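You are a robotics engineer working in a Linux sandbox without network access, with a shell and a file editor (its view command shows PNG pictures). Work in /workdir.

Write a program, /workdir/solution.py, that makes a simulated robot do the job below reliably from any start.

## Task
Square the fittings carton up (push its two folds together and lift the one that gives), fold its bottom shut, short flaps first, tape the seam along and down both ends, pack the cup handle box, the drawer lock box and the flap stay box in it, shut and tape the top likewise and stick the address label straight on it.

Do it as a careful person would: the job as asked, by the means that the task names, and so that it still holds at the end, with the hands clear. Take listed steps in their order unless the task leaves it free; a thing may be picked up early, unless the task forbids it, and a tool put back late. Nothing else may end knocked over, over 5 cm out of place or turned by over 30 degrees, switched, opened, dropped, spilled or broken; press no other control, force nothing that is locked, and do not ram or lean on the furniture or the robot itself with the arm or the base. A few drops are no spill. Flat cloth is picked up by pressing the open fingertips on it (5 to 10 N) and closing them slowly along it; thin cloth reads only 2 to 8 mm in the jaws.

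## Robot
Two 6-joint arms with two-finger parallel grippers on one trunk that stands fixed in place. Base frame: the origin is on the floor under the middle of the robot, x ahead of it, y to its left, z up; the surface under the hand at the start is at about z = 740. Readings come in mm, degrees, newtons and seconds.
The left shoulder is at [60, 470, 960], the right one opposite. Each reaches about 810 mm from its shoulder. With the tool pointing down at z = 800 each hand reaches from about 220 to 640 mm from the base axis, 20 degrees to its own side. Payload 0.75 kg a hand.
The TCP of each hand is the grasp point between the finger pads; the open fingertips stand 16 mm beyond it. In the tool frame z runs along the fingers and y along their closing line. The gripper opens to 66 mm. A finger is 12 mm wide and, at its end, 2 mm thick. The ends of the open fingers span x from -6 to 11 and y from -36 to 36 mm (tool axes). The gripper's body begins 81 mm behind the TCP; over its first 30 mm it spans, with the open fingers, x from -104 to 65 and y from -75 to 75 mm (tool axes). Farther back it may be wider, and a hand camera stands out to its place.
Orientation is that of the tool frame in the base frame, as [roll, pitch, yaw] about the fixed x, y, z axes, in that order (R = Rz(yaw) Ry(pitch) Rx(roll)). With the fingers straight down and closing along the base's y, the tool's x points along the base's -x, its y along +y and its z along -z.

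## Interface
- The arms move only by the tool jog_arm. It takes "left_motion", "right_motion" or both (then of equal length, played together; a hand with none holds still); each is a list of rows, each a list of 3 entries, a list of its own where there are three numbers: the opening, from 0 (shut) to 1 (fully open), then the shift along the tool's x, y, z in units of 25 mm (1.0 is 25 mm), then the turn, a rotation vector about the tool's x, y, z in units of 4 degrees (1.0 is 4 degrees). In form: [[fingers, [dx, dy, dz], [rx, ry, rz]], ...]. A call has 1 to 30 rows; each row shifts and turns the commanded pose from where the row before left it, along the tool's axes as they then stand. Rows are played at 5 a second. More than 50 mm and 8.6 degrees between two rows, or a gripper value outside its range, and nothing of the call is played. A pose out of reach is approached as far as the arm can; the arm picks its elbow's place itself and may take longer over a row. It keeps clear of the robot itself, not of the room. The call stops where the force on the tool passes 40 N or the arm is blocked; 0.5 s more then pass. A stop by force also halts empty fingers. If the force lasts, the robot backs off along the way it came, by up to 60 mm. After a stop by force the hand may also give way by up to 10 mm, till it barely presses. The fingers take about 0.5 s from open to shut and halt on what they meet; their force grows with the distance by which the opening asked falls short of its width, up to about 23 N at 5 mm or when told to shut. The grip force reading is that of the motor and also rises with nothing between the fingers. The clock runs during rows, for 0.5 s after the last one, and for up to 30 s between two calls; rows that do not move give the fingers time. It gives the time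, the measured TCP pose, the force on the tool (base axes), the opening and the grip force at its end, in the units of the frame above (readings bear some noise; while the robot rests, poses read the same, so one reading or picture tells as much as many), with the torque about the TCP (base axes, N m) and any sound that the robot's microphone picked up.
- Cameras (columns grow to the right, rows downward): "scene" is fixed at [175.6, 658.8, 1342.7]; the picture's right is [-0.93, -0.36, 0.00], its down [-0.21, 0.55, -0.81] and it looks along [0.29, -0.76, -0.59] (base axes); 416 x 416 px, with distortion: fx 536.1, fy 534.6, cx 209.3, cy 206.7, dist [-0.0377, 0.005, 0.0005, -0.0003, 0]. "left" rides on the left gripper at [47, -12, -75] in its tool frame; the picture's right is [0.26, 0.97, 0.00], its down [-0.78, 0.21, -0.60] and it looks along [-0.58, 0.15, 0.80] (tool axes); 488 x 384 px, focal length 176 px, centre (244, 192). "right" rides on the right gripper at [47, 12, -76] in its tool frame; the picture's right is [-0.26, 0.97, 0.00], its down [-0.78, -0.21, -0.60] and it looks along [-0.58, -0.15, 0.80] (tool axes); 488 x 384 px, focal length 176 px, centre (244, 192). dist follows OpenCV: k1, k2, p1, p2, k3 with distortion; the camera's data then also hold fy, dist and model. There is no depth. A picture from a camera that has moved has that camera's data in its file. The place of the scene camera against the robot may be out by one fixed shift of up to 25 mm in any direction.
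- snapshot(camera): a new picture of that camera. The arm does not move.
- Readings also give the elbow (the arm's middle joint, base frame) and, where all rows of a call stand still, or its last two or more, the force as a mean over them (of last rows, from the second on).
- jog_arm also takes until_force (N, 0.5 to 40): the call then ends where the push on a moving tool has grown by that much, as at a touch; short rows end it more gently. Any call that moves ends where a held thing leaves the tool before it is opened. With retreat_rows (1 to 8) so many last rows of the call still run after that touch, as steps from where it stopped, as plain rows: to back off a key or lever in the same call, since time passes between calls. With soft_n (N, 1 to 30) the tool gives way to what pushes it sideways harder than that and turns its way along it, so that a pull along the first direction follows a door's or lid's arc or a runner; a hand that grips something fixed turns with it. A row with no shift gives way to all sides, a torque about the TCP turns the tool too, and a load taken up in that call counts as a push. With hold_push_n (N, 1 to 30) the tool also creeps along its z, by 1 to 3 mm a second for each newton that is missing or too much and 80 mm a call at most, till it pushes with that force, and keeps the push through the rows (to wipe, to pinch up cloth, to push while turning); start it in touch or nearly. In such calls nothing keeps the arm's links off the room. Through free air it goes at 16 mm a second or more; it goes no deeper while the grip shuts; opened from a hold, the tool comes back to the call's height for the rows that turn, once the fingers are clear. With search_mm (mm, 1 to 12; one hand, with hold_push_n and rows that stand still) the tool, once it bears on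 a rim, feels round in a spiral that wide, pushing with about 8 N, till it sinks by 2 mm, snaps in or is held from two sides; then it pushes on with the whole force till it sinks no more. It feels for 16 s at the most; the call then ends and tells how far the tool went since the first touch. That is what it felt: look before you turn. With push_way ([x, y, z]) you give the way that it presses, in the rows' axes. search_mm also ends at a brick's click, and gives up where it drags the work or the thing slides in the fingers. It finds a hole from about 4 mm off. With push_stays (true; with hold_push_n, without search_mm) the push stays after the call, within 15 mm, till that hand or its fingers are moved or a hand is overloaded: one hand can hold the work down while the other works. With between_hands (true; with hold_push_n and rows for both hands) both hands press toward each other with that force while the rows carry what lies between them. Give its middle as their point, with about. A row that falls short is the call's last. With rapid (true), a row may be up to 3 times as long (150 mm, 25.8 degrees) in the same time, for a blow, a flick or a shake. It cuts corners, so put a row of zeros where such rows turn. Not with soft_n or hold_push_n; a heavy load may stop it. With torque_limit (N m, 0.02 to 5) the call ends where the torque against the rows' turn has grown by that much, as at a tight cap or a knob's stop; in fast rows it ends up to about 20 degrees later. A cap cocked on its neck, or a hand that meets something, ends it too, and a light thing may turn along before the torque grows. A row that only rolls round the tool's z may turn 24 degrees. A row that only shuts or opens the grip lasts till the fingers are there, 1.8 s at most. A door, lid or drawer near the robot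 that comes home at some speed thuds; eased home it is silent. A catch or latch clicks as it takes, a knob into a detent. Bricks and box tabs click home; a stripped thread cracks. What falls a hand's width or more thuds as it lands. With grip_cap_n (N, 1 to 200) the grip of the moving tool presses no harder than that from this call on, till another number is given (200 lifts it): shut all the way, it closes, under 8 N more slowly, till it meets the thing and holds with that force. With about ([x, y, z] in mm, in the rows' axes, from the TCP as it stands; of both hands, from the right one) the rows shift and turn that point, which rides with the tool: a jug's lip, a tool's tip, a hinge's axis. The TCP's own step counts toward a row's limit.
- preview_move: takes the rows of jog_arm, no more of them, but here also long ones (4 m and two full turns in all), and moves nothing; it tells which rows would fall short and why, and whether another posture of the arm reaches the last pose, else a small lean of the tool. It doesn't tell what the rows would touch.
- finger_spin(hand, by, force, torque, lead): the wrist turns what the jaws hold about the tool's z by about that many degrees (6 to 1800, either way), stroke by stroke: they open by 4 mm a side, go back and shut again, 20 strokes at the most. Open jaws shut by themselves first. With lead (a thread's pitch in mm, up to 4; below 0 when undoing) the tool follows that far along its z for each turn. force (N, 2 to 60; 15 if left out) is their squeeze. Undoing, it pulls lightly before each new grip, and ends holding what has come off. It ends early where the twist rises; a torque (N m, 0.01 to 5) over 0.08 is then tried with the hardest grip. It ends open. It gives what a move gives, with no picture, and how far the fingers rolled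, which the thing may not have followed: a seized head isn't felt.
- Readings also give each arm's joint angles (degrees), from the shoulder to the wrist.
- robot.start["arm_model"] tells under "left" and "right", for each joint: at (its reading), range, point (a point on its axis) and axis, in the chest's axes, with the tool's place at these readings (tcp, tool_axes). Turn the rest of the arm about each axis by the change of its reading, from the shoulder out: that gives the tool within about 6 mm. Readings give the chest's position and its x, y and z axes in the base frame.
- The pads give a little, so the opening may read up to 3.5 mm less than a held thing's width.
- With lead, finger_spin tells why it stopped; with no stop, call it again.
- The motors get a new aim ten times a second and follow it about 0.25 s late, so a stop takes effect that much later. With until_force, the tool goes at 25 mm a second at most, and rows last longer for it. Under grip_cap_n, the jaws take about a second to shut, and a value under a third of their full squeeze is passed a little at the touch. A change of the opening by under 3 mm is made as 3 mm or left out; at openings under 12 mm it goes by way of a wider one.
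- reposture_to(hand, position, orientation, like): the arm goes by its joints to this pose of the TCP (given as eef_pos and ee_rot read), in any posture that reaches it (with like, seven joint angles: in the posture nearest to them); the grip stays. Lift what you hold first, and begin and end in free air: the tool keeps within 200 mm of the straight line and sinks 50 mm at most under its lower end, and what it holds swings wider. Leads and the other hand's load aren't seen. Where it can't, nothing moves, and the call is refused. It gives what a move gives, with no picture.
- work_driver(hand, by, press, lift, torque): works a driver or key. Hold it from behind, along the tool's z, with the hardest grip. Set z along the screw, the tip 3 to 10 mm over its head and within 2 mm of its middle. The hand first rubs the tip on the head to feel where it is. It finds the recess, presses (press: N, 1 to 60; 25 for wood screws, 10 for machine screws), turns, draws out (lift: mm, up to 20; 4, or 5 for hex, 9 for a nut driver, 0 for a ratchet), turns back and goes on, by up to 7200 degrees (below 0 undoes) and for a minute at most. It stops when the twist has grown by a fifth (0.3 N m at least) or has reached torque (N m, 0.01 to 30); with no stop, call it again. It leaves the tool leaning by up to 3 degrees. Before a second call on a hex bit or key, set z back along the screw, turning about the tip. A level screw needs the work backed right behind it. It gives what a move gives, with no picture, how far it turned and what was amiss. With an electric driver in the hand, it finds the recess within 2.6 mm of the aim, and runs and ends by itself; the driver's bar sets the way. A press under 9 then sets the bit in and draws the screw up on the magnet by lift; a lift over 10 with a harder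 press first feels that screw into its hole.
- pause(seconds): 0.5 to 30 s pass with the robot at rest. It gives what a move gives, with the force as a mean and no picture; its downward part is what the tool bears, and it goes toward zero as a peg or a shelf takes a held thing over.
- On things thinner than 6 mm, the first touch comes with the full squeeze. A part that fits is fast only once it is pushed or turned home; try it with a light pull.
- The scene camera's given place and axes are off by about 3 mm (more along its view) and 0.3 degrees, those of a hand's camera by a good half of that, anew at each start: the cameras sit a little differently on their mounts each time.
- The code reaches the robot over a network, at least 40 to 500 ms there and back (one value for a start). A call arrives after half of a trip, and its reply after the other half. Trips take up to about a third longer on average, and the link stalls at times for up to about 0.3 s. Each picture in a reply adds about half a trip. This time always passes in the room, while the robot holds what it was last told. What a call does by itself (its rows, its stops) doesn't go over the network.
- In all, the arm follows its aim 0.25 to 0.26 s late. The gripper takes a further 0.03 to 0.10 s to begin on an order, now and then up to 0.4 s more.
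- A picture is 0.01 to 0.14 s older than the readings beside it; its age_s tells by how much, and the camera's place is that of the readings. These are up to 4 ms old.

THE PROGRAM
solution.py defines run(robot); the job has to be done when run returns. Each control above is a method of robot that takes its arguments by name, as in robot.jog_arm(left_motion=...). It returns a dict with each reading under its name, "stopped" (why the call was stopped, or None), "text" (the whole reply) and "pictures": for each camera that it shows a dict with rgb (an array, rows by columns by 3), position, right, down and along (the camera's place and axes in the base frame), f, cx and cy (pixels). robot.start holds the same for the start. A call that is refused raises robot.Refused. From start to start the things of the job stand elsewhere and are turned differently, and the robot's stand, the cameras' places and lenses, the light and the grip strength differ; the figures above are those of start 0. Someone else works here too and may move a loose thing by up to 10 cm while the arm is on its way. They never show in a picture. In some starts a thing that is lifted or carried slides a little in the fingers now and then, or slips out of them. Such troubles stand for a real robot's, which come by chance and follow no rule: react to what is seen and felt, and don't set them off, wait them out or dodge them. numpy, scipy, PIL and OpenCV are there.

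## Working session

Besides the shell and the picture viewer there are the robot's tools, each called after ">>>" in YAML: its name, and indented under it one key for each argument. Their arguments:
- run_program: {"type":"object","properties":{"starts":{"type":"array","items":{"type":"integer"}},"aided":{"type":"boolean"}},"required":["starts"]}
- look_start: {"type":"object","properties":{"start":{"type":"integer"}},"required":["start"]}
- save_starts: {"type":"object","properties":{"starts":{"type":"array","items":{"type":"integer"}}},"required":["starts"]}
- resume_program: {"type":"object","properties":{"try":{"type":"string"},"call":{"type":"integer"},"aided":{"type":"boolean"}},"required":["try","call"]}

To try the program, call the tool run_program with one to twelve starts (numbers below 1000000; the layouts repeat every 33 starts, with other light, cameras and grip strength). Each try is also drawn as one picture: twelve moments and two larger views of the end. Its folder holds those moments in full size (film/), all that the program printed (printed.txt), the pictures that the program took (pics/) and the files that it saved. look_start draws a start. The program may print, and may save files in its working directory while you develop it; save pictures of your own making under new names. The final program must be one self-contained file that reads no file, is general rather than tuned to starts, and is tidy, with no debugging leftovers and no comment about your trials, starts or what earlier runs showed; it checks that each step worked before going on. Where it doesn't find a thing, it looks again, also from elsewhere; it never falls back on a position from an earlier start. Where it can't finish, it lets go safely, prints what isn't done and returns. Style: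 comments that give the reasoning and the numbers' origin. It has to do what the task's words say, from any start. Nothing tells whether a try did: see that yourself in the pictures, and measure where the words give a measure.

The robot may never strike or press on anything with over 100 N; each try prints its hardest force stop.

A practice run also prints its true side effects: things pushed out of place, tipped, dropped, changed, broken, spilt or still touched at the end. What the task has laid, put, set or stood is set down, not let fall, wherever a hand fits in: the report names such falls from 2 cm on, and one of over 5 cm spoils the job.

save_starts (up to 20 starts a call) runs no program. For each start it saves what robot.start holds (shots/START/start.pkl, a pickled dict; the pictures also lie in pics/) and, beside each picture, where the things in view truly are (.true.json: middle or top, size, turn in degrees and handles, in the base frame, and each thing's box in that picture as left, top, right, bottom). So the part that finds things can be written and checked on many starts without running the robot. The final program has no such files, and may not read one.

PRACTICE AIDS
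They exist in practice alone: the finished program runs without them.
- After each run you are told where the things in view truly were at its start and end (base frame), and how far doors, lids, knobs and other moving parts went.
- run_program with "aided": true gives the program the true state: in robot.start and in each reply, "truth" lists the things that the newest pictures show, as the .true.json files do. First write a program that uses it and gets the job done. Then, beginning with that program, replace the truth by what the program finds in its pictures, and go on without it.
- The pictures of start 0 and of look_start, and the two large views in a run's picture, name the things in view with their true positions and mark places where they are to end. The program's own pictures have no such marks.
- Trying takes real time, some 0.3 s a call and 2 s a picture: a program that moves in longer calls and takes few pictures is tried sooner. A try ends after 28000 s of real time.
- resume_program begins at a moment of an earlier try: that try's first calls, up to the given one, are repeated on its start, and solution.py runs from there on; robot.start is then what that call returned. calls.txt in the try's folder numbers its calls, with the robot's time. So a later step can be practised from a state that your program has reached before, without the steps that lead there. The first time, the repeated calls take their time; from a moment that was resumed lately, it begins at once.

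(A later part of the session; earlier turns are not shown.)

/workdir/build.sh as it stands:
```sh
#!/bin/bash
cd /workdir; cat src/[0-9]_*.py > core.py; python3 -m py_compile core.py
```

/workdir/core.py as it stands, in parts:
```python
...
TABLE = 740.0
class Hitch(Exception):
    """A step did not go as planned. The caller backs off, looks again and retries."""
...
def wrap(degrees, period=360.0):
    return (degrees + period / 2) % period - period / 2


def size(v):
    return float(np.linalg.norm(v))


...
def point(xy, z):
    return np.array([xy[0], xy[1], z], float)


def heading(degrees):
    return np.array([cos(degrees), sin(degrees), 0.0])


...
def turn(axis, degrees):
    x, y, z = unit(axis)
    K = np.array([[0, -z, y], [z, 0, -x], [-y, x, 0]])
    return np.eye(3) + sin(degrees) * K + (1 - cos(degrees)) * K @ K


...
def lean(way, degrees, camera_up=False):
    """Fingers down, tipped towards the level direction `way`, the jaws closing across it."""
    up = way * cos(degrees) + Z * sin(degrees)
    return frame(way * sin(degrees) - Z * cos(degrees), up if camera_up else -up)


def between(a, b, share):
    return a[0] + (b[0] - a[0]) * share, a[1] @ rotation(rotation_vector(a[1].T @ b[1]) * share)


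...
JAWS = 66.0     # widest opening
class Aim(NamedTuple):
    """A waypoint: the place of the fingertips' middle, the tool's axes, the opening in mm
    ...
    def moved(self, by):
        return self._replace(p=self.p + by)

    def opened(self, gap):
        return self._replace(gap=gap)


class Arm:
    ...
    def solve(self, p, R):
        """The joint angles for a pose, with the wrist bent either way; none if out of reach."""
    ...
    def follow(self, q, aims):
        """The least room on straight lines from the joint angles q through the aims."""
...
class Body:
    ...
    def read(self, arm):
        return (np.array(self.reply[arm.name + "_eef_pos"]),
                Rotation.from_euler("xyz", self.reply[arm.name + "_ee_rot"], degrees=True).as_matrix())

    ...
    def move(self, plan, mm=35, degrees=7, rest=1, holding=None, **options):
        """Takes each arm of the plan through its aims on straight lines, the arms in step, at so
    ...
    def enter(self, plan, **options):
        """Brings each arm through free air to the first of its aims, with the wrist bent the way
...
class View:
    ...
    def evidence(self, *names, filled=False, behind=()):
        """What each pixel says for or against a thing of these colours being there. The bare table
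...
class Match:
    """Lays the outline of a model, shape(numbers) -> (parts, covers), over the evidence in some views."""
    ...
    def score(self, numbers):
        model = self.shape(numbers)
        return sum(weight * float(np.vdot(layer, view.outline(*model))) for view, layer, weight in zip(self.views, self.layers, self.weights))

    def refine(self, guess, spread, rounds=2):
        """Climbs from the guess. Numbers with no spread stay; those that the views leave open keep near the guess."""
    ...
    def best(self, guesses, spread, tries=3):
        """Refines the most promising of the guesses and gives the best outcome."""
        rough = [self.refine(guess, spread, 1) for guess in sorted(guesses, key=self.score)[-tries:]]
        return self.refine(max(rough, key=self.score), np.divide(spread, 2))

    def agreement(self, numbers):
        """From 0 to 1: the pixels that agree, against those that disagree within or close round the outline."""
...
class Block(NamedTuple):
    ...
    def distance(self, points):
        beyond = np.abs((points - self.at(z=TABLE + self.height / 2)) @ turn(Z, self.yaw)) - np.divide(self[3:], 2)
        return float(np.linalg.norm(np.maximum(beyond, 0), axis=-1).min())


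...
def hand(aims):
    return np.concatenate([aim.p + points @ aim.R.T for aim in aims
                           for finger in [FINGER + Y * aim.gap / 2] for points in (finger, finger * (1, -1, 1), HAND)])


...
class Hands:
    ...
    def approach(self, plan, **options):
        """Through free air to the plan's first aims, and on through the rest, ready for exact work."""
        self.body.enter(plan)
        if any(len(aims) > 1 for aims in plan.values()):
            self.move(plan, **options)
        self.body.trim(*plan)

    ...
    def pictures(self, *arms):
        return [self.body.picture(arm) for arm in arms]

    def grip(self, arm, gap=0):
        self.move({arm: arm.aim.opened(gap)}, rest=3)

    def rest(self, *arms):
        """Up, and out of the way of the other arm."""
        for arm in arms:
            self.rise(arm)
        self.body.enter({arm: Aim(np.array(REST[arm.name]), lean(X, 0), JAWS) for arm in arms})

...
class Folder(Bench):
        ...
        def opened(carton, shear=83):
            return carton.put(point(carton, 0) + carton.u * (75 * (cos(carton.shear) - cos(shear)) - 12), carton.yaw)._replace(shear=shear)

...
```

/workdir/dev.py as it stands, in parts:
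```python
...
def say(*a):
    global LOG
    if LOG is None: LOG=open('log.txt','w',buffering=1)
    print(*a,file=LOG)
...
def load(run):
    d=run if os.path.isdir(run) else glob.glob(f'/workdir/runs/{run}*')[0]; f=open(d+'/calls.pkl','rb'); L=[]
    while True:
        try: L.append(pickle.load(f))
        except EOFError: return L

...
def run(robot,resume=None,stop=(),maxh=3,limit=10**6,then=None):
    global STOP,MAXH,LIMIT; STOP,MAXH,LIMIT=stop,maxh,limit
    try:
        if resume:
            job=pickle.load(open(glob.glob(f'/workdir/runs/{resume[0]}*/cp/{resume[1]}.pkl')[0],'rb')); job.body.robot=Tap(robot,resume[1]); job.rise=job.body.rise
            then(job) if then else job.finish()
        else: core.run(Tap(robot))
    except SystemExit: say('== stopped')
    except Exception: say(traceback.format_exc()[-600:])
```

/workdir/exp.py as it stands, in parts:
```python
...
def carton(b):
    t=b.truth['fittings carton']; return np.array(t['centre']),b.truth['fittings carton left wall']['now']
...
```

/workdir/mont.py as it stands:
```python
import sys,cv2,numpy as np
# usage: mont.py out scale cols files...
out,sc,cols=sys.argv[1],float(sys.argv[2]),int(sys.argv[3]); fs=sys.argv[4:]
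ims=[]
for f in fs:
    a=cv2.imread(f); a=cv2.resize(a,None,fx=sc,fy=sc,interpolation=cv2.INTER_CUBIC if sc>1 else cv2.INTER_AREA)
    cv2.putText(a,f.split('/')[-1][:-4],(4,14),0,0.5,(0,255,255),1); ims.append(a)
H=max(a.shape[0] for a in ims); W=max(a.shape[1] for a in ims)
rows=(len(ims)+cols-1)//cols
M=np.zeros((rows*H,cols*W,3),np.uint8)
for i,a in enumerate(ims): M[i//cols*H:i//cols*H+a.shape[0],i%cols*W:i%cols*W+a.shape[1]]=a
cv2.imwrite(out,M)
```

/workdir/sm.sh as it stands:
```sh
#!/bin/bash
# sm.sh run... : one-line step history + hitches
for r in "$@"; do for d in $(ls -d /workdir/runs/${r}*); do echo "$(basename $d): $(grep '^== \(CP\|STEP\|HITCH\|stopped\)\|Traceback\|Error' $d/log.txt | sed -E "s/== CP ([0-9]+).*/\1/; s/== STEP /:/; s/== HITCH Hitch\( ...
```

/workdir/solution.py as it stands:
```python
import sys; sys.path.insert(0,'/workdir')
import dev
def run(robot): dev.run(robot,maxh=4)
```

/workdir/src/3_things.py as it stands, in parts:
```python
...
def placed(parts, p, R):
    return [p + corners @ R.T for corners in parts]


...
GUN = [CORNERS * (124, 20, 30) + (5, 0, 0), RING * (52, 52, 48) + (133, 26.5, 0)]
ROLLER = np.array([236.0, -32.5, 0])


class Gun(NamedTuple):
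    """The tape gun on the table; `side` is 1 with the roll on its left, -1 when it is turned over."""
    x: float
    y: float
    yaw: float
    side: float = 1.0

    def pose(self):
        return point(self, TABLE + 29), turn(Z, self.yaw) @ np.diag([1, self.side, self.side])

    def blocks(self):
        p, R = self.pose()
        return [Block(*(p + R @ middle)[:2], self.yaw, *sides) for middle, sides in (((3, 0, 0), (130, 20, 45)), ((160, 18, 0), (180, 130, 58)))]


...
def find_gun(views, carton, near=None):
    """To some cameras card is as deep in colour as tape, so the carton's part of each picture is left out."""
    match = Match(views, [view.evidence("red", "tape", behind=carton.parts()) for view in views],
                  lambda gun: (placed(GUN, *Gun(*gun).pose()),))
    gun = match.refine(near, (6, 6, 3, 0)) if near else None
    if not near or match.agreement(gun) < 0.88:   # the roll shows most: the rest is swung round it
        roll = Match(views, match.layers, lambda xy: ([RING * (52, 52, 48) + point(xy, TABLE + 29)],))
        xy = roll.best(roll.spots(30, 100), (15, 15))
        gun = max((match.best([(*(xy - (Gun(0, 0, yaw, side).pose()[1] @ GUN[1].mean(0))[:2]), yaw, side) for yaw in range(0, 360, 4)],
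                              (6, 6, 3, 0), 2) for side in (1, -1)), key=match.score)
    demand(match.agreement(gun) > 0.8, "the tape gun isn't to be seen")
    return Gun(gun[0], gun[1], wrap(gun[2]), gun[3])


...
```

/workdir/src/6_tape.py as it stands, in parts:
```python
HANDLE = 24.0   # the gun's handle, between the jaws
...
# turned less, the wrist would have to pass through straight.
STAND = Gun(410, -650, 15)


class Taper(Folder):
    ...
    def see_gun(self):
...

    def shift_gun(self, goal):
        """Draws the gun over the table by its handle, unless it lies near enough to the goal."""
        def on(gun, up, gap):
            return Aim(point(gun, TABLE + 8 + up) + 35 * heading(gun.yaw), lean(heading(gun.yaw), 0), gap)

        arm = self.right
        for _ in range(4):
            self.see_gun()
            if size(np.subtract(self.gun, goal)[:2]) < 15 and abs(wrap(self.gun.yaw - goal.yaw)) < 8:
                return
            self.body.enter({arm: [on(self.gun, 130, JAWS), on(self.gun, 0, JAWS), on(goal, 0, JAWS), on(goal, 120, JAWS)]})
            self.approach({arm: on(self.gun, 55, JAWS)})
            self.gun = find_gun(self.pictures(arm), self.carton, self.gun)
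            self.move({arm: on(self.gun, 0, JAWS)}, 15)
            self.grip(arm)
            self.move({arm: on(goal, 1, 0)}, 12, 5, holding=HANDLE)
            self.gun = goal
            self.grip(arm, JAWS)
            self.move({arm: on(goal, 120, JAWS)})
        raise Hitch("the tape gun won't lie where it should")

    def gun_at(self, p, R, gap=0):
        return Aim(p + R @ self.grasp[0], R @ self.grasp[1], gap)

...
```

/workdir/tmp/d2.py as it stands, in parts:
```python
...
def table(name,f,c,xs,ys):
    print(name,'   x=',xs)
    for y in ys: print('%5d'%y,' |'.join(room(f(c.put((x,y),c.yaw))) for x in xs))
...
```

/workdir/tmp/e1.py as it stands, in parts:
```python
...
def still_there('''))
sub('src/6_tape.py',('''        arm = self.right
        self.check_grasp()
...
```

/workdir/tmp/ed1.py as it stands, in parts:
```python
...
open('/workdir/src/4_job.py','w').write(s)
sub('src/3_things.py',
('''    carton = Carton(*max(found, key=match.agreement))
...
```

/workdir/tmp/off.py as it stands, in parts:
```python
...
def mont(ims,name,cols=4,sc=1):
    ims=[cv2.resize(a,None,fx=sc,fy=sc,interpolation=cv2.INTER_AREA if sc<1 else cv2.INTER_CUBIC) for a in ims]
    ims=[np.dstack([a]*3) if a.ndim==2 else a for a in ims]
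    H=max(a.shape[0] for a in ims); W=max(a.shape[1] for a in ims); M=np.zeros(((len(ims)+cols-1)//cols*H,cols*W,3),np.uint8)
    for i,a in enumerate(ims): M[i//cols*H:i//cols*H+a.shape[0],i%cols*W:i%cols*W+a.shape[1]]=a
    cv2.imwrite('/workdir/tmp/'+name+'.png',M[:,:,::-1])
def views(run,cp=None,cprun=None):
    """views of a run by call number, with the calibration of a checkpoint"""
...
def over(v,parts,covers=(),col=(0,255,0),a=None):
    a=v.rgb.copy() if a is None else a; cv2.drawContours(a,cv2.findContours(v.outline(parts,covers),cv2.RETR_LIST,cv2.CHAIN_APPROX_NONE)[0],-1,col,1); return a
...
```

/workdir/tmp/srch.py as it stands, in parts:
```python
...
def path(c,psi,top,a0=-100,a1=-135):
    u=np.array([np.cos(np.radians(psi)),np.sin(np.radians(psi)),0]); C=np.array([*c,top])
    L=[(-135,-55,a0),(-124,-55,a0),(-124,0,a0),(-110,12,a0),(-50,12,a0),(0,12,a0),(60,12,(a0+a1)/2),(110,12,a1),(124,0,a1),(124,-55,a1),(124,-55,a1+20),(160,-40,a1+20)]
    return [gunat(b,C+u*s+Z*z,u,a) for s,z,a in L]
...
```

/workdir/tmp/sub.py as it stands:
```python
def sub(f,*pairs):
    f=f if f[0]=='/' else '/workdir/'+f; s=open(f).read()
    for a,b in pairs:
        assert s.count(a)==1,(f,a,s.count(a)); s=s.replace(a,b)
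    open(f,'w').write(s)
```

```bash
cd /workdir; python3 - <<'E'
import sys; sys.path.insert(0,'tmp')
from sub import sub
sub('src/3_things.py',('''ROLLER = np.array([236.0, -32.5, 0])

''','''ROLLER = np.array([236.0, -32.5, 0])
LOOSE_END = np.array([(x, y, z) for x, y in ((170, 55), (244, -24), (236, -44)) for z in (-24, 24)])   # from the roll to the roller
# It lies with the roll on its left. After a fall it may be turned about its handle by one of the other angles;
# for each, how high the handle's middle then is and how steeply it rises towards the head.
LIES = {0: (29, 0), 90: (17, 7), 180: (29, 0), 270: (32, 21)}

'''),
('''    """The tape gun on the table; `side` is 1 with the roll on its left, -1 when it is turned over."""
    x: float
    y: float
    yaw: float
    side: float = 1.0

    def pose(self):
        return point(self, TABLE + 29), turn(Z, self.yaw) @ np.diag([1, self.side, self.side])
''','''    """The tape gun on the table."""
    x: float
    y: float
    yaw: float
    turned: float = 0.0

    def pose(self):
        height, rise = LIES[self.turned]
        return point(self, TABLE + height), turn(Z, self.yaw) @ turn(Y, -rise) @ turn(X, self.turned)

    def parts(self):
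        return placed(GUN + [LOOSE_END] * (self.turned in (90, 270)), *self.pose())
'''),
('''                  lambda gun: (placed(GUN, *Gun(*gun).pose()),))''','''                  lambda gun: (Gun(*gun).parts(),))'''),
('''        gun = max((match.best([(*(xy - (Gun(0, 0, yaw, side).pose()[1] @ GUN[1].mean(0))[:2]), yaw, side) for yaw in range(0, 360, 4)],
                              (6, 6, 3, 0), 2) for side in (1, -1)), key=match.score)''',
'''        gun = max((match.best([(*(xy - Gun(0, 0, yaw, turned).parts()[1].mean(0)[:2]), yaw, turned) for yaw in range(0, 360, 4)],
                              (8, 8, 3, 0), 2) for turned in LIES), key=match.score)'''))
E
./build.sh; cat > tmp/g3.py <<'E'
import sys; sys.path.insert(0,'/workdir/tmp')
from off import *
job,V=views(sys.argv[1],sys.argv[2]); ims=[]
for ns in eval(sys.argv[3]):
    vs=[V[n] for n in ns]; t=vs[-1].truth['red tape gun']
    m=Match(vs,[view.evidence("red","tape",behind=job.carton.parts()) for view in vs],lambda gun:(Gun(*gun).parts(),))
    print(ns,t['handles'],t['yaw'],t['tilt'])
    for k in LIES:
        g=m.refine((*t['handles'][0][:2],t['yaw'],k),(8,8,3,0),3); print('  ',g.round(),round(m.score(g)),round(m.agreement(g),2))
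    try: t0=time.time(); g=find_gun(vs,job.carton); print('   ->',np.round(g),time.time()-t0)
    except Hitch as e: print(e); g=Gun(*g)
    ims.append(over(vs[0],g.parts()))
mont(ims,'a',4,0.8)
E
python3 tmp/g3.py 088_start154 482 "[(490,),(509,),(516,),(495,497,499,501,503,505)]"
```

```text
(490,) [[323.0, -649.0, 772.0]] 16.0 90
   [ 327. -667.   12.    0.] 2352 0.62
   [ 327. -647.   17.   90.] 5777 0.87
   [ 318. -633.   20.  180.] 2359 0.62
   [ 314. -650.   16.  270.] 6568 0.96
   -> [ 315. -650.   16.  270.] 0.21080541610717773
(509,) [[323.0, -649.0, 772.0]] 16.0 90
   [ 330. -651.   10.    0.] 12137 0.82
   [ 324. -647.   17.   90.] 15959 0.84
   [ 326. -642.   21.  180.] 11844 0.77
   [ 316. -649.   16.  270.] 21842 0.94
   -> [ 302. -652.   16.  270.] 0.27399373054504395
(516,) [[432.0, -646.0, 772.0]] 18.0 90
   [ 451. -645.    8.    0.] 2845 0.59
   [ 425. -648.   18.   90.] 5149 0.85
   [ 425. -648.   26.  180.] 2962 0.63
   [ 422. -648.   17.  270.] 6362 0.9
   -> [ 423. -649.   18.  270.] 0.22534584999084473
(495, 497, 499, 501, 503, 505) [[323.0, -649.0, 772.0]] 16.0 90
   [ 319. -650.   -2.    0.] 6082 0.8
   [ 318. -655.   16.   90.] 5038 0.69
   [ 322. -649.   17.  180.] 4974 0.69
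   [ 313. -649.   14.  270.] 7758 0.88
   -> [ 312. -649.   14.  270.] 0.8626251220703125
```

View /workdir/tmp/a.png

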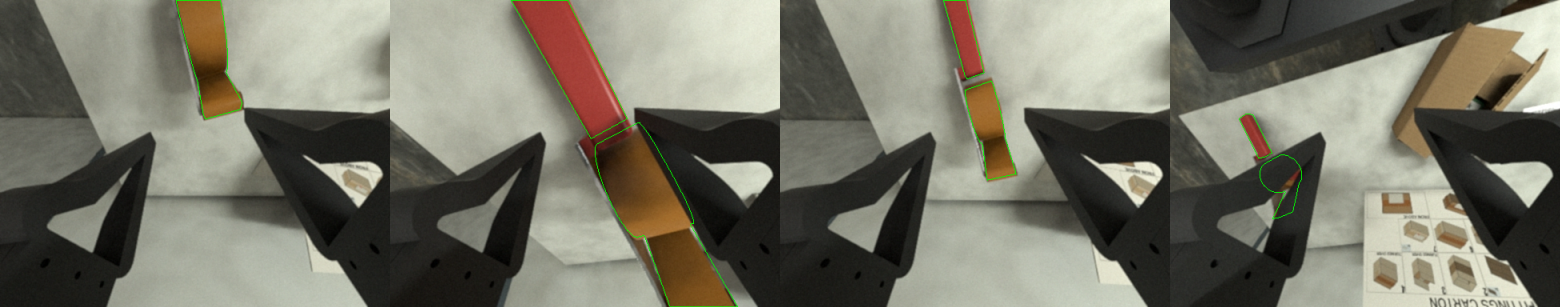

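```bash
cd /workdir; python3 - <<'E'
import sys; sys.path.insert(0,'tmp')
from sub import sub
s=open('src/6_tape.py').read()
a=s.index('    def shift_gun'); b=s.index('    def gun_at')
s=s[:a]+'''    def on_handle(self, gun, up=0, gap=JAWS):
        p, R = gun.pose()
        p = p + R[:, 0] * (15 if gun.turned == 90 else 35)
        return Aim(point(p, max(p[2] - 21, TABLE + 8) + up), lean(heading(gun.yaw), 0), gap)

    def tipping(self, gun):
        """The hand rolls it past its balance: that is at 26 degrees when it stands on edge, at 66 when it lies on its face."""
        (p, R), grip = gun.pose(), self.on_handle(gun)
        turned, last = (270, 0.88) if gun.turned == 180 else (0, 0.55)
        for share in np.linspace(0, last, 5)[1:]:
            q, Q = between((p, R), gun._replace(turned=turned).pose(), share)
            q[2] = TABLE + 4 - (np.concatenate(GUN + [LOOSE_END]) @ Q[2]).min()
            aim = Aim(q + Q @ R.T @ (grip.p - p), Q @ R.T @ grip.R, JAWS)
            yield aim.moved(Z * max(TABLE + 8 - hand([aim])[:, 2].min(), 0)).opened(0)

    def shift_gun(self, goal):
        """Draws the gun over the table by its handle, unless it lies near enough to the goal.
        If it has fallen some other way up, it is first turned back, a quarter at a time."""
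        arm = self.right
        for _ in range(7):
            self.see_gun()
            gun = self.gun
            if not gun.turned and size(np.subtract(gun, goal)[:2]) < 15 and abs(wrap(gun.yaw - goal.yaw)) < 8:
                return
            there = TIPPING_PLACE._replace(turned=gun.turned) if gun.turned else goal
            aims = [self.on_handle(there, 1, 0), *(self.tipping(there) if gun.turned else ())]
            leaving = [aims[-1].moved(Z * up - aims[-1].R[:, 2] * 50).opened(JAWS) for up in (5, 70)]
            self.body.enter({arm: [self.on_handle(gun, 130), self.on_handle(gun), *aims, *leaving]})
            self.approach({arm: self.on_handle(gun, 55)})
            self.gun = find_gun(self.pictures(arm), self.carton, gun)
            if self.gun.turned == gun.turned and size(np.subtract(self.gun, gun)[:2]) < 30:
                self.move({arm: self.on_handle(self.gun)}, 15)
                self.grip(arm)
                self.move({arm: aims}, 12, 5, holding=HANDLE)
                self.gun = there
                self.grip(arm, JAWS)
                self.move({arm: leaving}, 25)
            self.rise(arm, 900)
        raise Hitch("the tape gun won't lie where it should")

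'''+s[b:]
s=s.replace("STAND = Gun(410, -650, 15)\n","STAND = Gun(410, -650, 15)\nTIPPING_PLACE = Gun(380, -580, 0)   # where the hand can lean far over to either side\n")
open('src/6_tape.py','w').write(s)
E
./build.sh; cat > tmp/tip.py <<'E'
import sys; sys.path.insert(0,'/workdir/tmp')
from off import *
job=pickle.load(open(glob.glob('/workdir/runs/088_start154/cp/482.pkl')[0],'rb')); arm=job.right
for x in (340,380,420):
  for y in (-540,-580,-620):
    row=[]
    for yaw in (-20,0,20,40):
        r=[]
        for k in (90,180,270):
            g=Gun(x,y,yaw,k); aims=[job.on_handle(g),*job.tipping(g)]; aims+=[aims[-1].moved(Z * up - aims[-1].R[:, 2] * 50).opened(JAWS) for up in (5, 70)]
            r.append(max([arm.follow(q,aims) for q in arm.solve(*aims[0][:2])],default=-99) if job.plate.distance(hand(aims))>4 else -77)
        row.append(np.clip(r,-99,99).round().astype(int))
    print(x,y,*row)
for k in (90,180,270): print([a.p.round() for a in job.tipping(Gun(380,-580,0,k))])
E
python3 tmp/tip.py
```

```text
340 -540 [22 24 27] [22 18 27] [18  7 22] [12 -2 16]
340 -580 [23 24 28] [22 13 25] [17  2 18] [ 9 -7 14]
340 -620 [25 20 30] [23  8 20] [16 -4 13] [  7 -13  10]
380 -540 [26 24 31] [26 17 27] [23  4 17] [15 -7 11]
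380 -580 [27 22 30] [27 12 22] [21 -1 13] [ 12 -13   7]
380 -620 [29 18 26] [27  7 17] [20 -7  8] [ 10 -20   3]
420 -540 [27 22 29] [31 14 23] [27  1 12] [ 18 -14   3]
420 -580 [28 19 26] [31 10 19] [25 -5  7] [ 15 -99  -1]
420 -620 [28 15 22] [32  5 13] [ 24 -12   0] [ 13 -99  -7]
[array([ 395., -582.,  758.]), array([ 395., -584.,  764.]), array([ 394., -586.,  770.]), array([ 394., -588.,  776.])]
[array([ 416., -571.,  766.]), array([ 416., -564.,  781.]), array([ 415., -560.,  788.]), array([ 414., -558.,  813.])]
[array([ 412., -577.,  773.]), array([ 412., -573.,  779.]), array([ 411., -570.,  782.]), array([ 410., -567.,  783.])]
```

```bash
cd /workdir; python3 - <<'E'
import sys; sys.path.insert(0,'tmp')
from sub import sub
sub('src/6_tape.py',("Gun(380, -580, 0)","Gun(380, -570, -15)"),
('''    def on_handle(self, gun, up=0, gap=JAWS):
        p, R = gun.pose()
        p = p + R[:, 0] * (15 if gun.turned == 90 else 35)
        return Aim(point(p, max(p[2] - 21, TABLE + 8) + up), lean(heading(gun.yaw), 0), gap)
''','''    def on_handle(self, gun, up=0, gap=JAWS):
        """From above; with the hand the other way round if the gun, as last seen, points back at the robot."""
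        p, R = gun.pose()
        p = p + R[:, 0] * (15 if gun.turned == 90 else 35)
        return Aim(point(p, max(p[2] - 21, TABLE + 8) + up), lean(heading(gun.yaw), 0, abs(wrap(self.gun.yaw)) > 115), gap)
'''),
('''            gun = self.gun
            if not gun.turned and size(np.subtract(gun, goal)[:2]) < 15 and abs(wrap(gun.yaw - goal.yaw)) < 8:
                return
            there = TIPPING_PLACE._replace(turned=gun.turned) if gun.turned else goal
            aims = [self.on_handle(there, 1, 0), *(self.tipping(there) if gun.turned else ())]
''','''            gun, place = self.gun, TIPPING_PLACE if self.gun.turned else goal
            by = wrap(place.yaw - gun.yaw)
            if not gun.turned and size(np.subtract(gun, goal)[:2]) < 15 and abs(by) < 8:
                return
            there = place._replace(yaw=gun.yaw + np.clip(by, -90, 90), turned=gun.turned)
            aims = [self.on_handle(there, 1, 0), *(self.tipping(there) if gun.turned and abs(by) < 90 else ())]
'''))
E
cat rs.sh; ./rs.sh 088_start154 482 "maxh=2"
```

```text
#!/bin/bash
# rs.sh run call [extra args] : make solution.py resume
cd /workdir; ./build.sh; cat > solution.py <<F
import sys; sys.path.insert(0,'/workdir')
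import dev
def run(robot): dev.run(robot,resume=('$1',$2),${3:-maxh=0})
F
```

>>> resume_program:
  try: "088_start154"
  call: 482
  aided: true

```text
start 154: the program ran to its end; ended at 1023 s after 3 calls; force stops 0; side effects: none; picture: runs/089_start154/film.png
truly, at the start (base frame, mm): fittings carton middle [368.0, -184.0, 742.0], turned -86.0 degrees; cup handle box middle [527.0, 257.0, 761.0], turned 59.0 degrees; fittings carton inside top [323.0, -187.0, 818.0], turned -86.0 degrees; drawer lock box middle [317.0, 35.0, 760.0], turned 43.0 degrees; flap stay box middle [353.0, 280.0, 757.0], turned 11.0 degrees; address label middle [460.0, 52.0, 815.0], turned -91.0 degrees; label feeder middle [486.0, 52.0, 777.0], turned -91.0 degrees; fittings carton left bottom flap middle [281.0, -156.0, 748.0], turned to 0.0 degrees (shut 90.0, open 0.0); fittings carton left wall middle [365.0, -149.0, 748.0], turned to 2.0 degrees (shut 90.0, open 0.0); fittings carton front bottom flap middle [279.0, -191.0, 742.0], turned to 0.0 degrees (shut 90.0, open 0.0); fittings carton left top flap middle [450.0, -142.0, 748.0], turned to 0.0 degrees (shut 90.0, open 0.0); fittings carton front top flap middle [457.0, -177.0, 742.0], turned to 0.0 degrees (shut 90.0, open 0.0); fittings carton back wall middle [380.0, -333.0, 751.0], turned to 178.0 degrees (shut 90.0, open 0.0); fittings carton back bottom flap middle [291.0, -340.0, 751.0], turned to 0.0 degrees (shut 90.0, open 0.0); fittings carton back top flap middle [468.0, -327.0, 751.0], turned to 0.0 degrees (shut 90.0, open 0.0)
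truly, at the end (base frame, mm): fittings carton middle [410.0, -71.0, 792.0], turned -39.0 degrees; cup handle box middle [363.0, -128.0, 805.0], turned 51.0 degrees; address label middle [460.0, 52.0, 815.0], turned -91.0 degrees; fittings carton left top flap middle [305.0, -84.0, 837.0], turned to 93.1 degrees (shut 90.0, open 0.0); fittings carton right top flap middle [419.0, -179.0, 837.0], turned to 92.5 degrees (shut 90.0, open 0.0); fittings carton front top flap middle [393.0, -93.0, 869.0], turned to 47.1 degrees (shut 90.0, open 0.0); fittings carton back top flap middle [331.0, -170.0, 870.0], turned to 45.4 degrees (shut 90.0, open 0.0); fittings carton left wall middle [276.0, -61.0, 792.0], turned to 89.2 degrees (shut 90.0, open 0.0); fittings carton right wall middle [449.0, -202.0, 792.0], turned to 89.2 degrees (shut 90.0, open 0.0); fittings carton right bottom flap middle [419.0, -179.0, 745.0], turned to 89.7 degrees (shut 90.0, open 0.0); label feeder middle [486.0, 52.0, 777.0], turned -91.0 degrees; leaflet middle [746.0, -207.0, 873.0], turned -101.0 degrees
truly, parts that move: fittings carton left bottom flap turns from 90 (shut) to 0 (open) degrees: 0 at the start, 0 to 163.5 on the way, 89.7 at the end; fittings carton left wall turns from 90 (shut) to 0 (open) degrees: 2 at the start, 2 to 135 on the way, 89.2 at the end; fittings carton front bottom flap turns from 90 (shut) to 0 (open) degrees: 0 at the start, -1.5 to 90.5 on the way, 90 at the end; fittings carton left top flap turns from 90 (shut) to 0 (open) degrees: 0 at the start, 0 to 163.2 on the way, 93.1 at the end; fittings carton front top flap turns from 90 (shut) to 0 (open) degrees: 0 at the start, 0 to 90.5 on the way, 47.1 at the end; fittings carton back wall turns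 from 90 (shut) to 0 (open) degrees: 178 at the start, 45 to 178 on the way, 90.8 at the end; fittings carton back bottom flap turns from 90 (shut) to 0 (open) degrees: 0 at the start, -1.5 to 90.5 on the way, 90 at the end; fittings carton back top flap turns from 90 (shut) to 0 (open) degrees: 0 at the start, -2.5 to 88.7 on the way, 45.4 at the end
```

```bash
cd /workdir; tail -12 runs/089_start154/log.txt | cut -c1-200
```

```text
                                                 ~~~~~~~~~~~~~~^^
  File "/workdir/core.py", line 1037, in obstacles
    return [self.feeder, label, *self.gun.blocks()] + [box for colour, box in self.boxes.items() if colour not in but]
                                 ~~~~~~~~~~~~~~~^^
  File "/workdir/core.py", line 738, in blocks
    p, R = self.pose()
           ~~~~~~~~~^^
  File "/workdir/core.py", line 731, in pose
    height, rise = LIES[self.turned]
                   ~~~~^^^^^^^^^^^^^
KeyError: np.float64(1.0)
```

```bash
cd /workdir; python3 - <<'E'
import sys; sys.path.insert(0,'tmp')
from sub import sub
sub('dev.py',("job.rise=job.body.rise\n","job.rise=job.body.rise\n            job.gun,job.gun_home=(g._replace(turned=0) if g and g[3]==1 else g for g in (job.gun,job.gun_home))\n"))
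E
./rs.sh 088_start154 482 "maxh=2"
```

```text
(no output)
```

>>> resume_program:
  try: "088_start154"
  call: 482
  aided: true

```text
start 154: the program ran to its end; ended at 1332 s after 138 calls; force stops 0; side effects: none; picture: runs/090_start154/film.png
truly, at the start (base frame, mm): fittings carton middle [368.0, -184.0, 742.0], turned -86.0 degrees; cup handle box middle [527.0, 257.0, 761.0], turned 59.0 degrees; fittings carton inside top [323.0, -187.0, 818.0], turned -86.0 degrees; drawer lock box middle [317.0, 35.0, 760.0], turned 43.0 degrees; flap stay box middle [353.0, 280.0, 757.0], turned 11.0 degrees; address label middle [460.0, 52.0, 815.0], turned -91.0 degrees; label feeder middle [486.0, 52.0, 777.0], turned -91.0 degrees; fittings carton left bottom flap middle [281.0, -156.0, 748.0], turned to 0.0 degrees (shut 90.0, open 0.0); fittings carton left wall middle [365.0, -149.0, 748.0], turned to 2.0 degrees (shut 90.0, open 0.0); fittings carton front bottom flap middle [279.0, -191.0, 742.0], turned to 0.0 degrees (shut 90.0, open 0.0); fittings carton left top flap middle [450.0, -142.0, 748.0], turned to 0.0 degrees (shut 90.0, open 0.0); fittings carton front top flap middle [457.0, -177.0, 742.0], turned to 0.0 degrees (shut 90.0, open 0.0); fittings carton back wall middle [380.0, -333.0, 751.0], turned to 178.0 degrees (shut 90.0, open 0.0); fittings carton back bottom flap middle [291.0, -340.0, 751.0], turned to 0.0 degrees (shut 90.0, open 0.0); fittings carton back top flap middle [468.0, -327.0, 751.0], turned to 0.0 degrees (shut 90.0, open 0.0)
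truly, at the end (base frame, mm): fittings carton middle [410.0, -71.0, 792.0], turned -39.0 degrees; address label middle [385.0, -97.0, 845.0], turned -128.0 degrees; red tape gun middle [469.0, -537.0, 769.0], turned 7.0 degrees; fittings carton back top flap middle [339.0, -162.0, 843.0], turned to 90.0 degrees (shut 90.0, open 0.0); fittings carton right top flap middle [419.0, -178.0, 838.0], turned to 92.4 degrees (shut 90.0, open 0.0); fittings carton back wall middle [315.0, -191.0, 792.0], turned to 90.8 degrees (shut 90.0, open 0.0); fittings carton right wall middle [449.0, -202.0, 792.0], turned to 89.2 degrees (shut 90.0, open 0.0); fittings carton front top flap middle [386.0, -100.0, 843.0], turned to 90.5 degrees (shut 90.0, open 0.0); fittings carton left top flap middle [305.0, -84.0, 837.0], turned to 93.1 degrees (shut 90.0, open 0.0); label feeder middle [486.0, 51.0, 777.0], turned -90.0 degrees
truly, parts that move: fittings carton left bottom flap turns from 90 (shut) to 0 (open) degrees: 0 at the start, 0 to 0 on the way, 0 at the end; fittings carton left wall turns from 90 (shut) to 0 (open) degrees: 2 at the start, 2 to 89.2 on the way, 89.2 at the end; fittings carton front bottom flap turns from 90 (shut) to 0 (open) degrees: 0 at the start, 0 to 0 on the way, 0 at the end; fittings carton left top flap turns from 90 (shut) to 0 (open) degrees: 0 at the start, 0 to 93.1 on the way, 93.1 at the end; fittings carton front top flap turns from 90 (shut) to 0 (open) degrees: 0 at the start, 0 to 90.5 on the way, 90.5 at the end; fittings carton back wall turns from 90 (shut) to 0 (open) degrees: 178 at the start, 90.8 to 178 on the way, 90.8 at the end; fittings carton back bottom flap turns from 90 (shut) to 0 (open) degrees: 0 at the start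, 0 to 0 on the way, 0 at the end; fittings carton back top flap turns from 90 (shut) to 0 (open) degrees: 0 at the start, 0 to 90.5 on the way, 90 at the end
```

```bash
cd /workdir; head -50 runs/090_start154/log.txt | cut -c1-150; ./sm.sh 090 | cut -c1-600
```

```text
== CP 482  t1016
#483 t1022 l [ 271  -48 1001] e[ 1 -1 -5] F[-2  3 -1] o66 | r [ 441 -217 1001] e[ 1 -1  5] F[-5 -1 -1] o66
   find_carton [ 355.8 -132.4  140.9   90.    88.    47.8   46.4    0.     1. ] agree 0.92 backT=45 backW=91 frontT=47 leftT=93 leftW=89 rightB=90 rig
== STEP tape
#486 t1024 l [ 271  -48 1010] e[ 1 -2 -9] F[ 1 -1 -1] o66
#487 t1026 r [ 441 -217 1010] e[ 1 -1  7] F[-4 -1 -1] o66
#488 t1031 l [ 310  330 1000] e[ 0 -2 -1] F[ 2 -2  0] o66 | r [ 310 -450 1000] e[0 0 5] F[2 0 0] o66
#489 t1034 r [ 498 -624  970] e[ 1 -2  7] F[-3  1 -2] o66
   find_gun [ 314.  -649.6   16.1  270. ] agree 0.96 true [323.0, -649.0, 772.0] 16.0 90
#491 t1037 r [ 345 -641  894] e[2 0 5] F[ 3 -2  0] o66
#492 t1038 r [ 345 -641  819] e[ 4 -1  5] F[0 0 2] o66
#493 t1040 r [ 345 -641  819] e[ 4 -1  5] F[0 0 2] o66
   find_gun [ 315.6 -648.8   16.   270. ] agree 0.94 true [323.0, -649.0, 772.0] 16.0 90
#495 t1042 r [ 347 -640  764] e[0 0 1] F[ 0 -1  2] o66
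#496 t1044 r [ 347 -640  764] e[0 0 0] F[ 0 -1  7] o38
#497 t1049 r [ 412 -565  783] e[-2  0 -1] F[-3  1 -1] o38
#498 t1051 r [ 412 -565  783] e[-1  0 -1] F[-2  2  0] o66
#499 t1054 r [ 413 -604  886] e[-1  0 -2] F[ 2 -1 -2] o66
#500 t1055 r [ 413 -604  900] e[-1  0 -2] F[ 0  0 -1] o66
#501 t1058 r [ 467 -593  970] e[ 1 -3  1] F[ 0  0 -2] o66
   find_gun [ 384.1 -576.6  -22.     0. ] agree 0.94 true [393.0, -575.0, 769.0] -21.0 0
#503 t1060 r [ 417 -590  878] e[-3  0 -1] F[ 3 -1  0] o66
#504 t1062 r [ 417 -590  803] e[-3  0  1] F[1 0 1] o66
#505 t1063 r [ 417 -590  803] e[-3  0  1] F[0 0 2] o66
   find_gun [ 384.2 -576.1  -22.     0. ] agree 0.95 true [393.0, -575.0, 769.0] -21.0 0
#507 t1066 r [ 417 -589  748] e[0 0 1] F[-1  0  1] o66
#508 t1068 r [ 417 -589  748] e[2 0 1] F[ 0 -1  3] o22
#509 t1071 r [ 444 -641  749] e[ 2 -1  0] F[-3  2  1] o22
#510 t1073 r [ 444 -641  749] e[ 2 -1  0] F[-1  0  0] o66
#511 t1075 r [ 444 -641  869] e[2 0 0] F[ 1  0 -3] o66
#512 t1076 r [ 444 -641  900] e[1 1 0] F[ 0  0 -2] o66
#513 t1078 r [ 497 -627  970] e[-1 -1  0] F[-4  1 -2] o66
   find_gun [ 410.7 -649.6   14.5    0. ] agree 0.94 true [422.0, -647.0, 769.0] 15.0 0
#515 t1080 r [ 497 -627 1040] e[0 0 1] F[-4  1 -2] o66
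#517 t1086 r [ 484 -631  861] e[-3  0 -7] F[1 0 2] o66
#518 t1088 r [ 450 -639  786] e[-3  2 -4] F[ 0 -1  0] o66
#519 t1089 r [ 450 -639  786] e[-3  3 -5] F[1 0 1] o66
#520 t1091 r [ 450 -639  751] e[-1  0  0] F[-1  1  1] o66
#521 t1093 r [ 450 -639  751] e[ 0 -1 -1] F[-2  1  1] o22
#522 t1098 r [ 501 -626  927] e[-1  4 -7] F[-5  1 -5] o22
#524 t1107 r [ 469 -432  995] e[-6  2 -2] F[-2  0 -4] o22
#525 t1111 l [294 -82 912] e[-1  0 -5] F[-1  4  0] o66
#526 t1113 r [ 525 -246  984] e[-5  0 -2] F[-3 -1 -5] o22
#527 t1115 r [ 499 -225  984] e[-6  3 -4] F[ 4  2 -4] o22
   still_there 1.0 agree 0.93 [ 3.  -3.6 -2. ]
   find_grasp [ 38.    0.  -17.1] [ 0.  -2.3  0. ] agree 0.92  handle [ 486. -237. 1016.] true [491.0, -233.0, 1022.0] 75.0 92
#530 t1118 r [ 498 -226  986] e[ 1 -2  1] F[ 1  0 -5] o22
#531 t1119 r [ 498 -226  986] e[ 2 -1  2] F[ 0  0 -6] o22
#532 t1122 l [294 -82 856] e[ 1  4 -9] F[-2  3 14] o65
   heard rip, snap, rip
090_start154: 482:tape 559:label 601:None 
```

```bash
cd /workdir; sed -n 50,66p runs/090_start154/log.txt | cut -c1-150; cat > tmp/upset.py <<'E'
import core, dev, numpy as np
from core import *
def tip(job,turned,last,place):
    arm=job.right; job.see_gun(); gun=job.gun; there=place._replace(turned=gun.turned)
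    (p,R),grip=there.pose(),job.on_handle(there); aims=[job.on_handle(there,1,0)]
    for share in np.linspace(0,last,5)[1:]:
        q,Q=between((p,R),there._replace(turned=turned).pose(),share)
        q[2]=TABLE+4-(np.concatenate(GUN+[LOOSE_END])@Q[2]).min()
        aim=Aim(q+Q@R.T@(grip.p-p),Q@R.T@grip.R,JAWS); aims.append(aim.moved(Z*max(TABLE+8-hand([aim])[:,2].min(),0)).opened(0))
    leaving=[aims[-1].moved(Z*up-aims[-1].R[:,2]*50).opened(JAWS) for up in (5,70)]
    job.body.enter({arm:[job.on_handle(gun,130),job.on_handle(gun),*aims,*leaving]}); job.approach({arm:job.on_handle(gun,55)})
    job.move({arm:job.on_handle(gun)},15); job.grip(arm); job.move({arm:aims},12,5); job.gun=there; job.grip(arm,JAWS); job.move({arm:leaving},25); job.rise(arm,900)
def go(job):
    job.rest(*job.arms); P=Gun(380,-620,0)
    tip(job,270,0.88,P); tip(job,180,0.55,P); dev.say('== upset'); job.shift_gun(job.gun_home)
    tip(job,90,0.88,Gun(380,-570,-15)); dev.say('== upset'); job.shift_gun(job.gun_home)
E
./rs.sh 090_start154 601 "maxh=0,then=__import__('tmp.upset').upset.go"
```

```text
   heard rip, snap, rip
#533 t1124 r [ 485 -215  986] e[-4  0 -2] F[ 7 -1 -4] o22
#534 t1126 r [ 484 -212  986] e[-5  0 -2] F[ 6 -2 -5] o22
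#535 t1127 r [ 481 -210  986] e[-5  0 -3] F[ 9 -1 -4] o23
#536 t1128 r [ 478 -208  986] e[-3 -2 -3] F[ 9 -2 -5] o23
   heard snap, rip
#537 t1131 r [ 478 -208 1036] e[-4 -3 -5] F[ 6 -3 -6] o23
   heard rip
#538 t1135 r [ 464 -193 1056] e[-3 -4 -6] F[3 1 1] o22
#539 t1136 r [ 464 -192 1050] e[ 2 -3 -1] F[3 0 7] o22
   heard rip, rip
#540 t1139 r [ 407 -146 1050] e[ 2 -3 -1] F[3 2 5] o22
#541 t1145 l [373 -79 872] e[ 5  1 -1] F[-2  2  1] o0
#542 t1147 l [373 -79 850] e[ 4  0 -1] F[-1  2 18] o0
   heard rip, rip, rip, rip
#543 t1152 r [191  27 992] e[-3 -5 -8] F[ 1 -4  1] o22
#544 t1153 r [193  28 984] e[-2 -3 -2] F[-1 -3  4] o22
```

>>> resume_program:
  try: "090_start154"
  call: 601
  aided: true

```text
start 154: the program ran to its end; ended at 1359 s after 32 calls; force stops 0; side effects: none; picture: runs/091_start154/film.png
truly, at the start (base frame, mm): fittings carton middle [368.0, -184.0, 742.0], turned -86.0 degrees; cup handle box middle [527.0, 257.0, 761.0], turned 59.0 degrees; fittings carton inside top [323.0, -187.0, 818.0], turned -86.0 degrees; drawer lock box middle [317.0, 35.0, 760.0], turned 43.0 degrees; flap stay box middle [353.0, 280.0, 757.0], turned 11.0 degrees; address label middle [460.0, 52.0, 815.0], turned -91.0 degrees; label feeder middle [486.0, 52.0, 777.0], turned -91.0 degrees; fittings carton left bottom flap middle [281.0, -156.0, 748.0], turned to 0.0 degrees (shut 90.0, open 0.0); fittings carton left wall middle [365.0, -149.0, 748.0], turned to 2.0 degrees (shut 90.0, open 0.0); fittings carton front bottom flap middle [279.0, -191.0, 742.0], turned to 0.0 degrees (shut 90.0, open 0.0); fittings carton left top flap middle [450.0, -142.0, 748.0], turned to 0.0 degrees (shut 90.0, open 0.0); fittings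 carton front top flap middle [457.0, -177.0, 742.0], turned to 0.0 degrees (shut 90.0, open 0.0); fittings carton back wall middle [380.0, -333.0, 751.0], turned to 178.0 degrees (shut 90.0, open 0.0); fittings carton back bottom flap middle [291.0, -340.0, 751.0], turned to 0.0 degrees (shut 90.0, open 0.0); fittings carton back top flap middle [468.0, -327.0, 751.0], turned to 0.0 degrees (shut 90.0, open 0.0)
truly, at the end (base frame, mm): fittings carton middle [410.0, -71.0, 792.0], turned -39.0 degrees; address label middle [383.0, -96.0, 846.0], turned -128.0 degrees; red tape gun middle [526.0, -609.0, 827.0], turned -9.0 degrees; fittings carton right top flap middle [419.0, -179.0, 837.0], turned to 92.5 degrees (shut 90.0, open 0.0); fittings carton right wall middle [449.0, -202.0, 792.0], turned to 89.2 degrees (shut 90.0, open 0.0); fittings carton back top flap middle [339.0, -162.0, 843.0], turned to 90.1 degrees (shut 90.0, open 0.0); label feeder middle [486.0, 52.0, 777.0], turned -91.0 degrees; fittings carton back wall middle [314.0, -192.0, 792.0], turned to 90.8 degrees (shut 90.0, open 0.0)
truly, parts that move: fittings carton left bottom flap turns from 90 (shut) to 0 (open) degrees: 0 at the start, 0 to 0 on the way, 0 at the end; fittings carton left wall turns from 90 (shut) to 0 (open) degrees: 2 at the start, 2 to 89.2 on the way, 89.2 at the end; fittings carton front bottom flap turns from 90 (shut) to 0 (open) degrees: 0 at the start, 0 to 0 on the way, 0 at the end; fittings carton left top flap turns from 90 (shut) to 0 (open) degrees: 0 at the start, 0 to 93.4 on the way, 93.1 at the end; fittings carton front top flap turns from 90 (shut) to 0 (open) degrees: 0 at the start, 0 to 90.4 on the way, 90.4 at the end; fittings carton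 back wall turns from 90 (shut) to 0 (open) degrees: 178 at the start, 90.8 to 178 on the way, 90.8 at the end; fittings carton back bottom flap turns from 90 (shut) to 0 (open) degrees: 0 at the start, 0 to 0 on the way, 0 at the end; fittings carton back top flap turns from 90 (shut) to 0 (open) degrees: 0 at the start, 0 to 90.6 on the way, 90.1 at the end
```

```bash
cd /workdir; grep -v "^#" runs/091_start154/log.txt | cut -c1-150
```

```text
   find_gun [ 489.9 -637.1    9.     0. ] agree 0.92 true [501.0, -634.0, 769.0] 10.0 0
   find_gun FAILED the tape gun isn't to be seen [np.float64(0.7137606586298147)]
   find_gun FAILED the tape gun isn't to be seen [np.float64(0.7172069825436409)]
ce(turned=gun.turned)
                   ~~~~~~~~~~~^^
  File "/workdir/core.py", line 1540, in see_gun
    self.gun = find_gun(self.sweep(arm), self.carton)
               ~~~~~~~~^^^^^^^^^^^^^^^^^^^^^^^^^^^^^^
  File "/workdir/dev.py", line 55, in g
    try: r=f(*a,**k)
           ~^^^^^^^^
  File "/workdir/core.py", line 798, in find_gun
    demand(match.agreement(gun) > 0.8, "the tape gun isn't to be seen")
    ~~~~~~^^^^^^^^^^^^^^^^^^^^^^^^^^^^^^^^^^^^^^^^^^^^^^^^^^^^^^^^^^^^^
  File "/workdir/core.py", line 27, in demand
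    raise Hitch(trouble)
core.Hitch: the tape gun isn't to be seen
```

```bash
cd /workdir; grep "^#" runs/091_start154/log.txt | head -12| cut -c1-150; ls runs/091_start154/my | grep png; cat tmp/tp2.py; python3 mont.py tmp/b.png 0.8 4 $(ls runs/091_start154/my/*right.png | head -4) runs/091_start154/film/*11* 2>&1 | tail -1; ls runs/091_start154/film
```

```text
#602 t1298 l [ 272  -48 1010] e[ 1 -1  2] F[ 0  0 -1] o66
#603 t1299 r [ 441 -217 1010] e[ 2 -3 -2] F[ 0  0 -2] o66
#604 t1304 l [ 310  330 1000] e[-1 -1  1] F[ 2 -1  0] o66 | r [ 310 -450 1000] e[-2  0  2] F[3 0 1] o66
#605 t1307 r [ 506 -625  970] e[-5 -1  1] F[-3  0 -2] o66
#607 t1309 r [ 525 -632  878] e[-4 -1  2] F[ 1 -1  0] o66
#608 t1311 r [ 525 -632  803] e[-3 -3  2] F[0 0 2] o66
#609 t1312 r [ 525 -632  803] e[-3 -3  2] F[1 0 1] o66
#610 t1314 r [ 525 -632  748] e[-2 -1  0] F[1 0 1] o66
#611 t1316 r [ 525 -632  748] e[-2  0 -1] F[-1  0  3] o22
#613 t1324 r [ 414 -642  813] e[ 0  1 -3] F[-2  0 -2] o22
#614 t1326 r [ 414 -642  813] e[ 1  1 -2] F[-2  0  0] o66
#615 t1329 r [ 412 -593  893] e[-1  3 -6] F[ 3  1 -7] o66
606_right.png
618_right.png
623_right.png
625_right.png
627_right.png
629_right.png
631_right.png
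633_right.png
import sys; sys.path.insert(0,'/workdir/tmp')
from off import *
# tp2.py run:cp ... : rectified tape pictures from the two looks after a checkpoint
ims=[]
for a in sys.argv[1:]:
    run,cp=a.split(':'); cp=int(cp); job,V=views(run,cp)
    ns=[n for n in sorted(V) if n>cp][:2] if job.guesses else [n for n in sorted(V) if n<=cp][-2:]
    vs=[V[n] for n in ns]; c=find_carton(vs,*job.guesses) if job.guesses else job.carton
    print(a,ns,np.round(c[:3]),np.round(tape_seen(vs,c),2))
    for v in vs:
        s=np.arange(-200,200,.7); b=np.arange(-60,60,.7)
        along=np.clip(s,-113,113); down=np.abs(s-along)
        g=c.top+along[None,:,None]*c.u-down[None,:,None]*Z+b[:,None,None]*c.n
        im=cv2.remap(v.rgb,v.pixels(g).astype(np.float32),None,cv2.INTER_CUBIC); im[86,::6]=255; im[::6,[124,447]]=255; ims.append(im)
mont(ims,'a',2)
00_1011s.png
01_1066s.png
02_1066s.png
03_1124s.png
04_1124s.png
05_1185s.png
06_1185s.png
07_1252s.png
08_1252s.png
09_1323s.png
10_1323s.png
11_1359s.png
```

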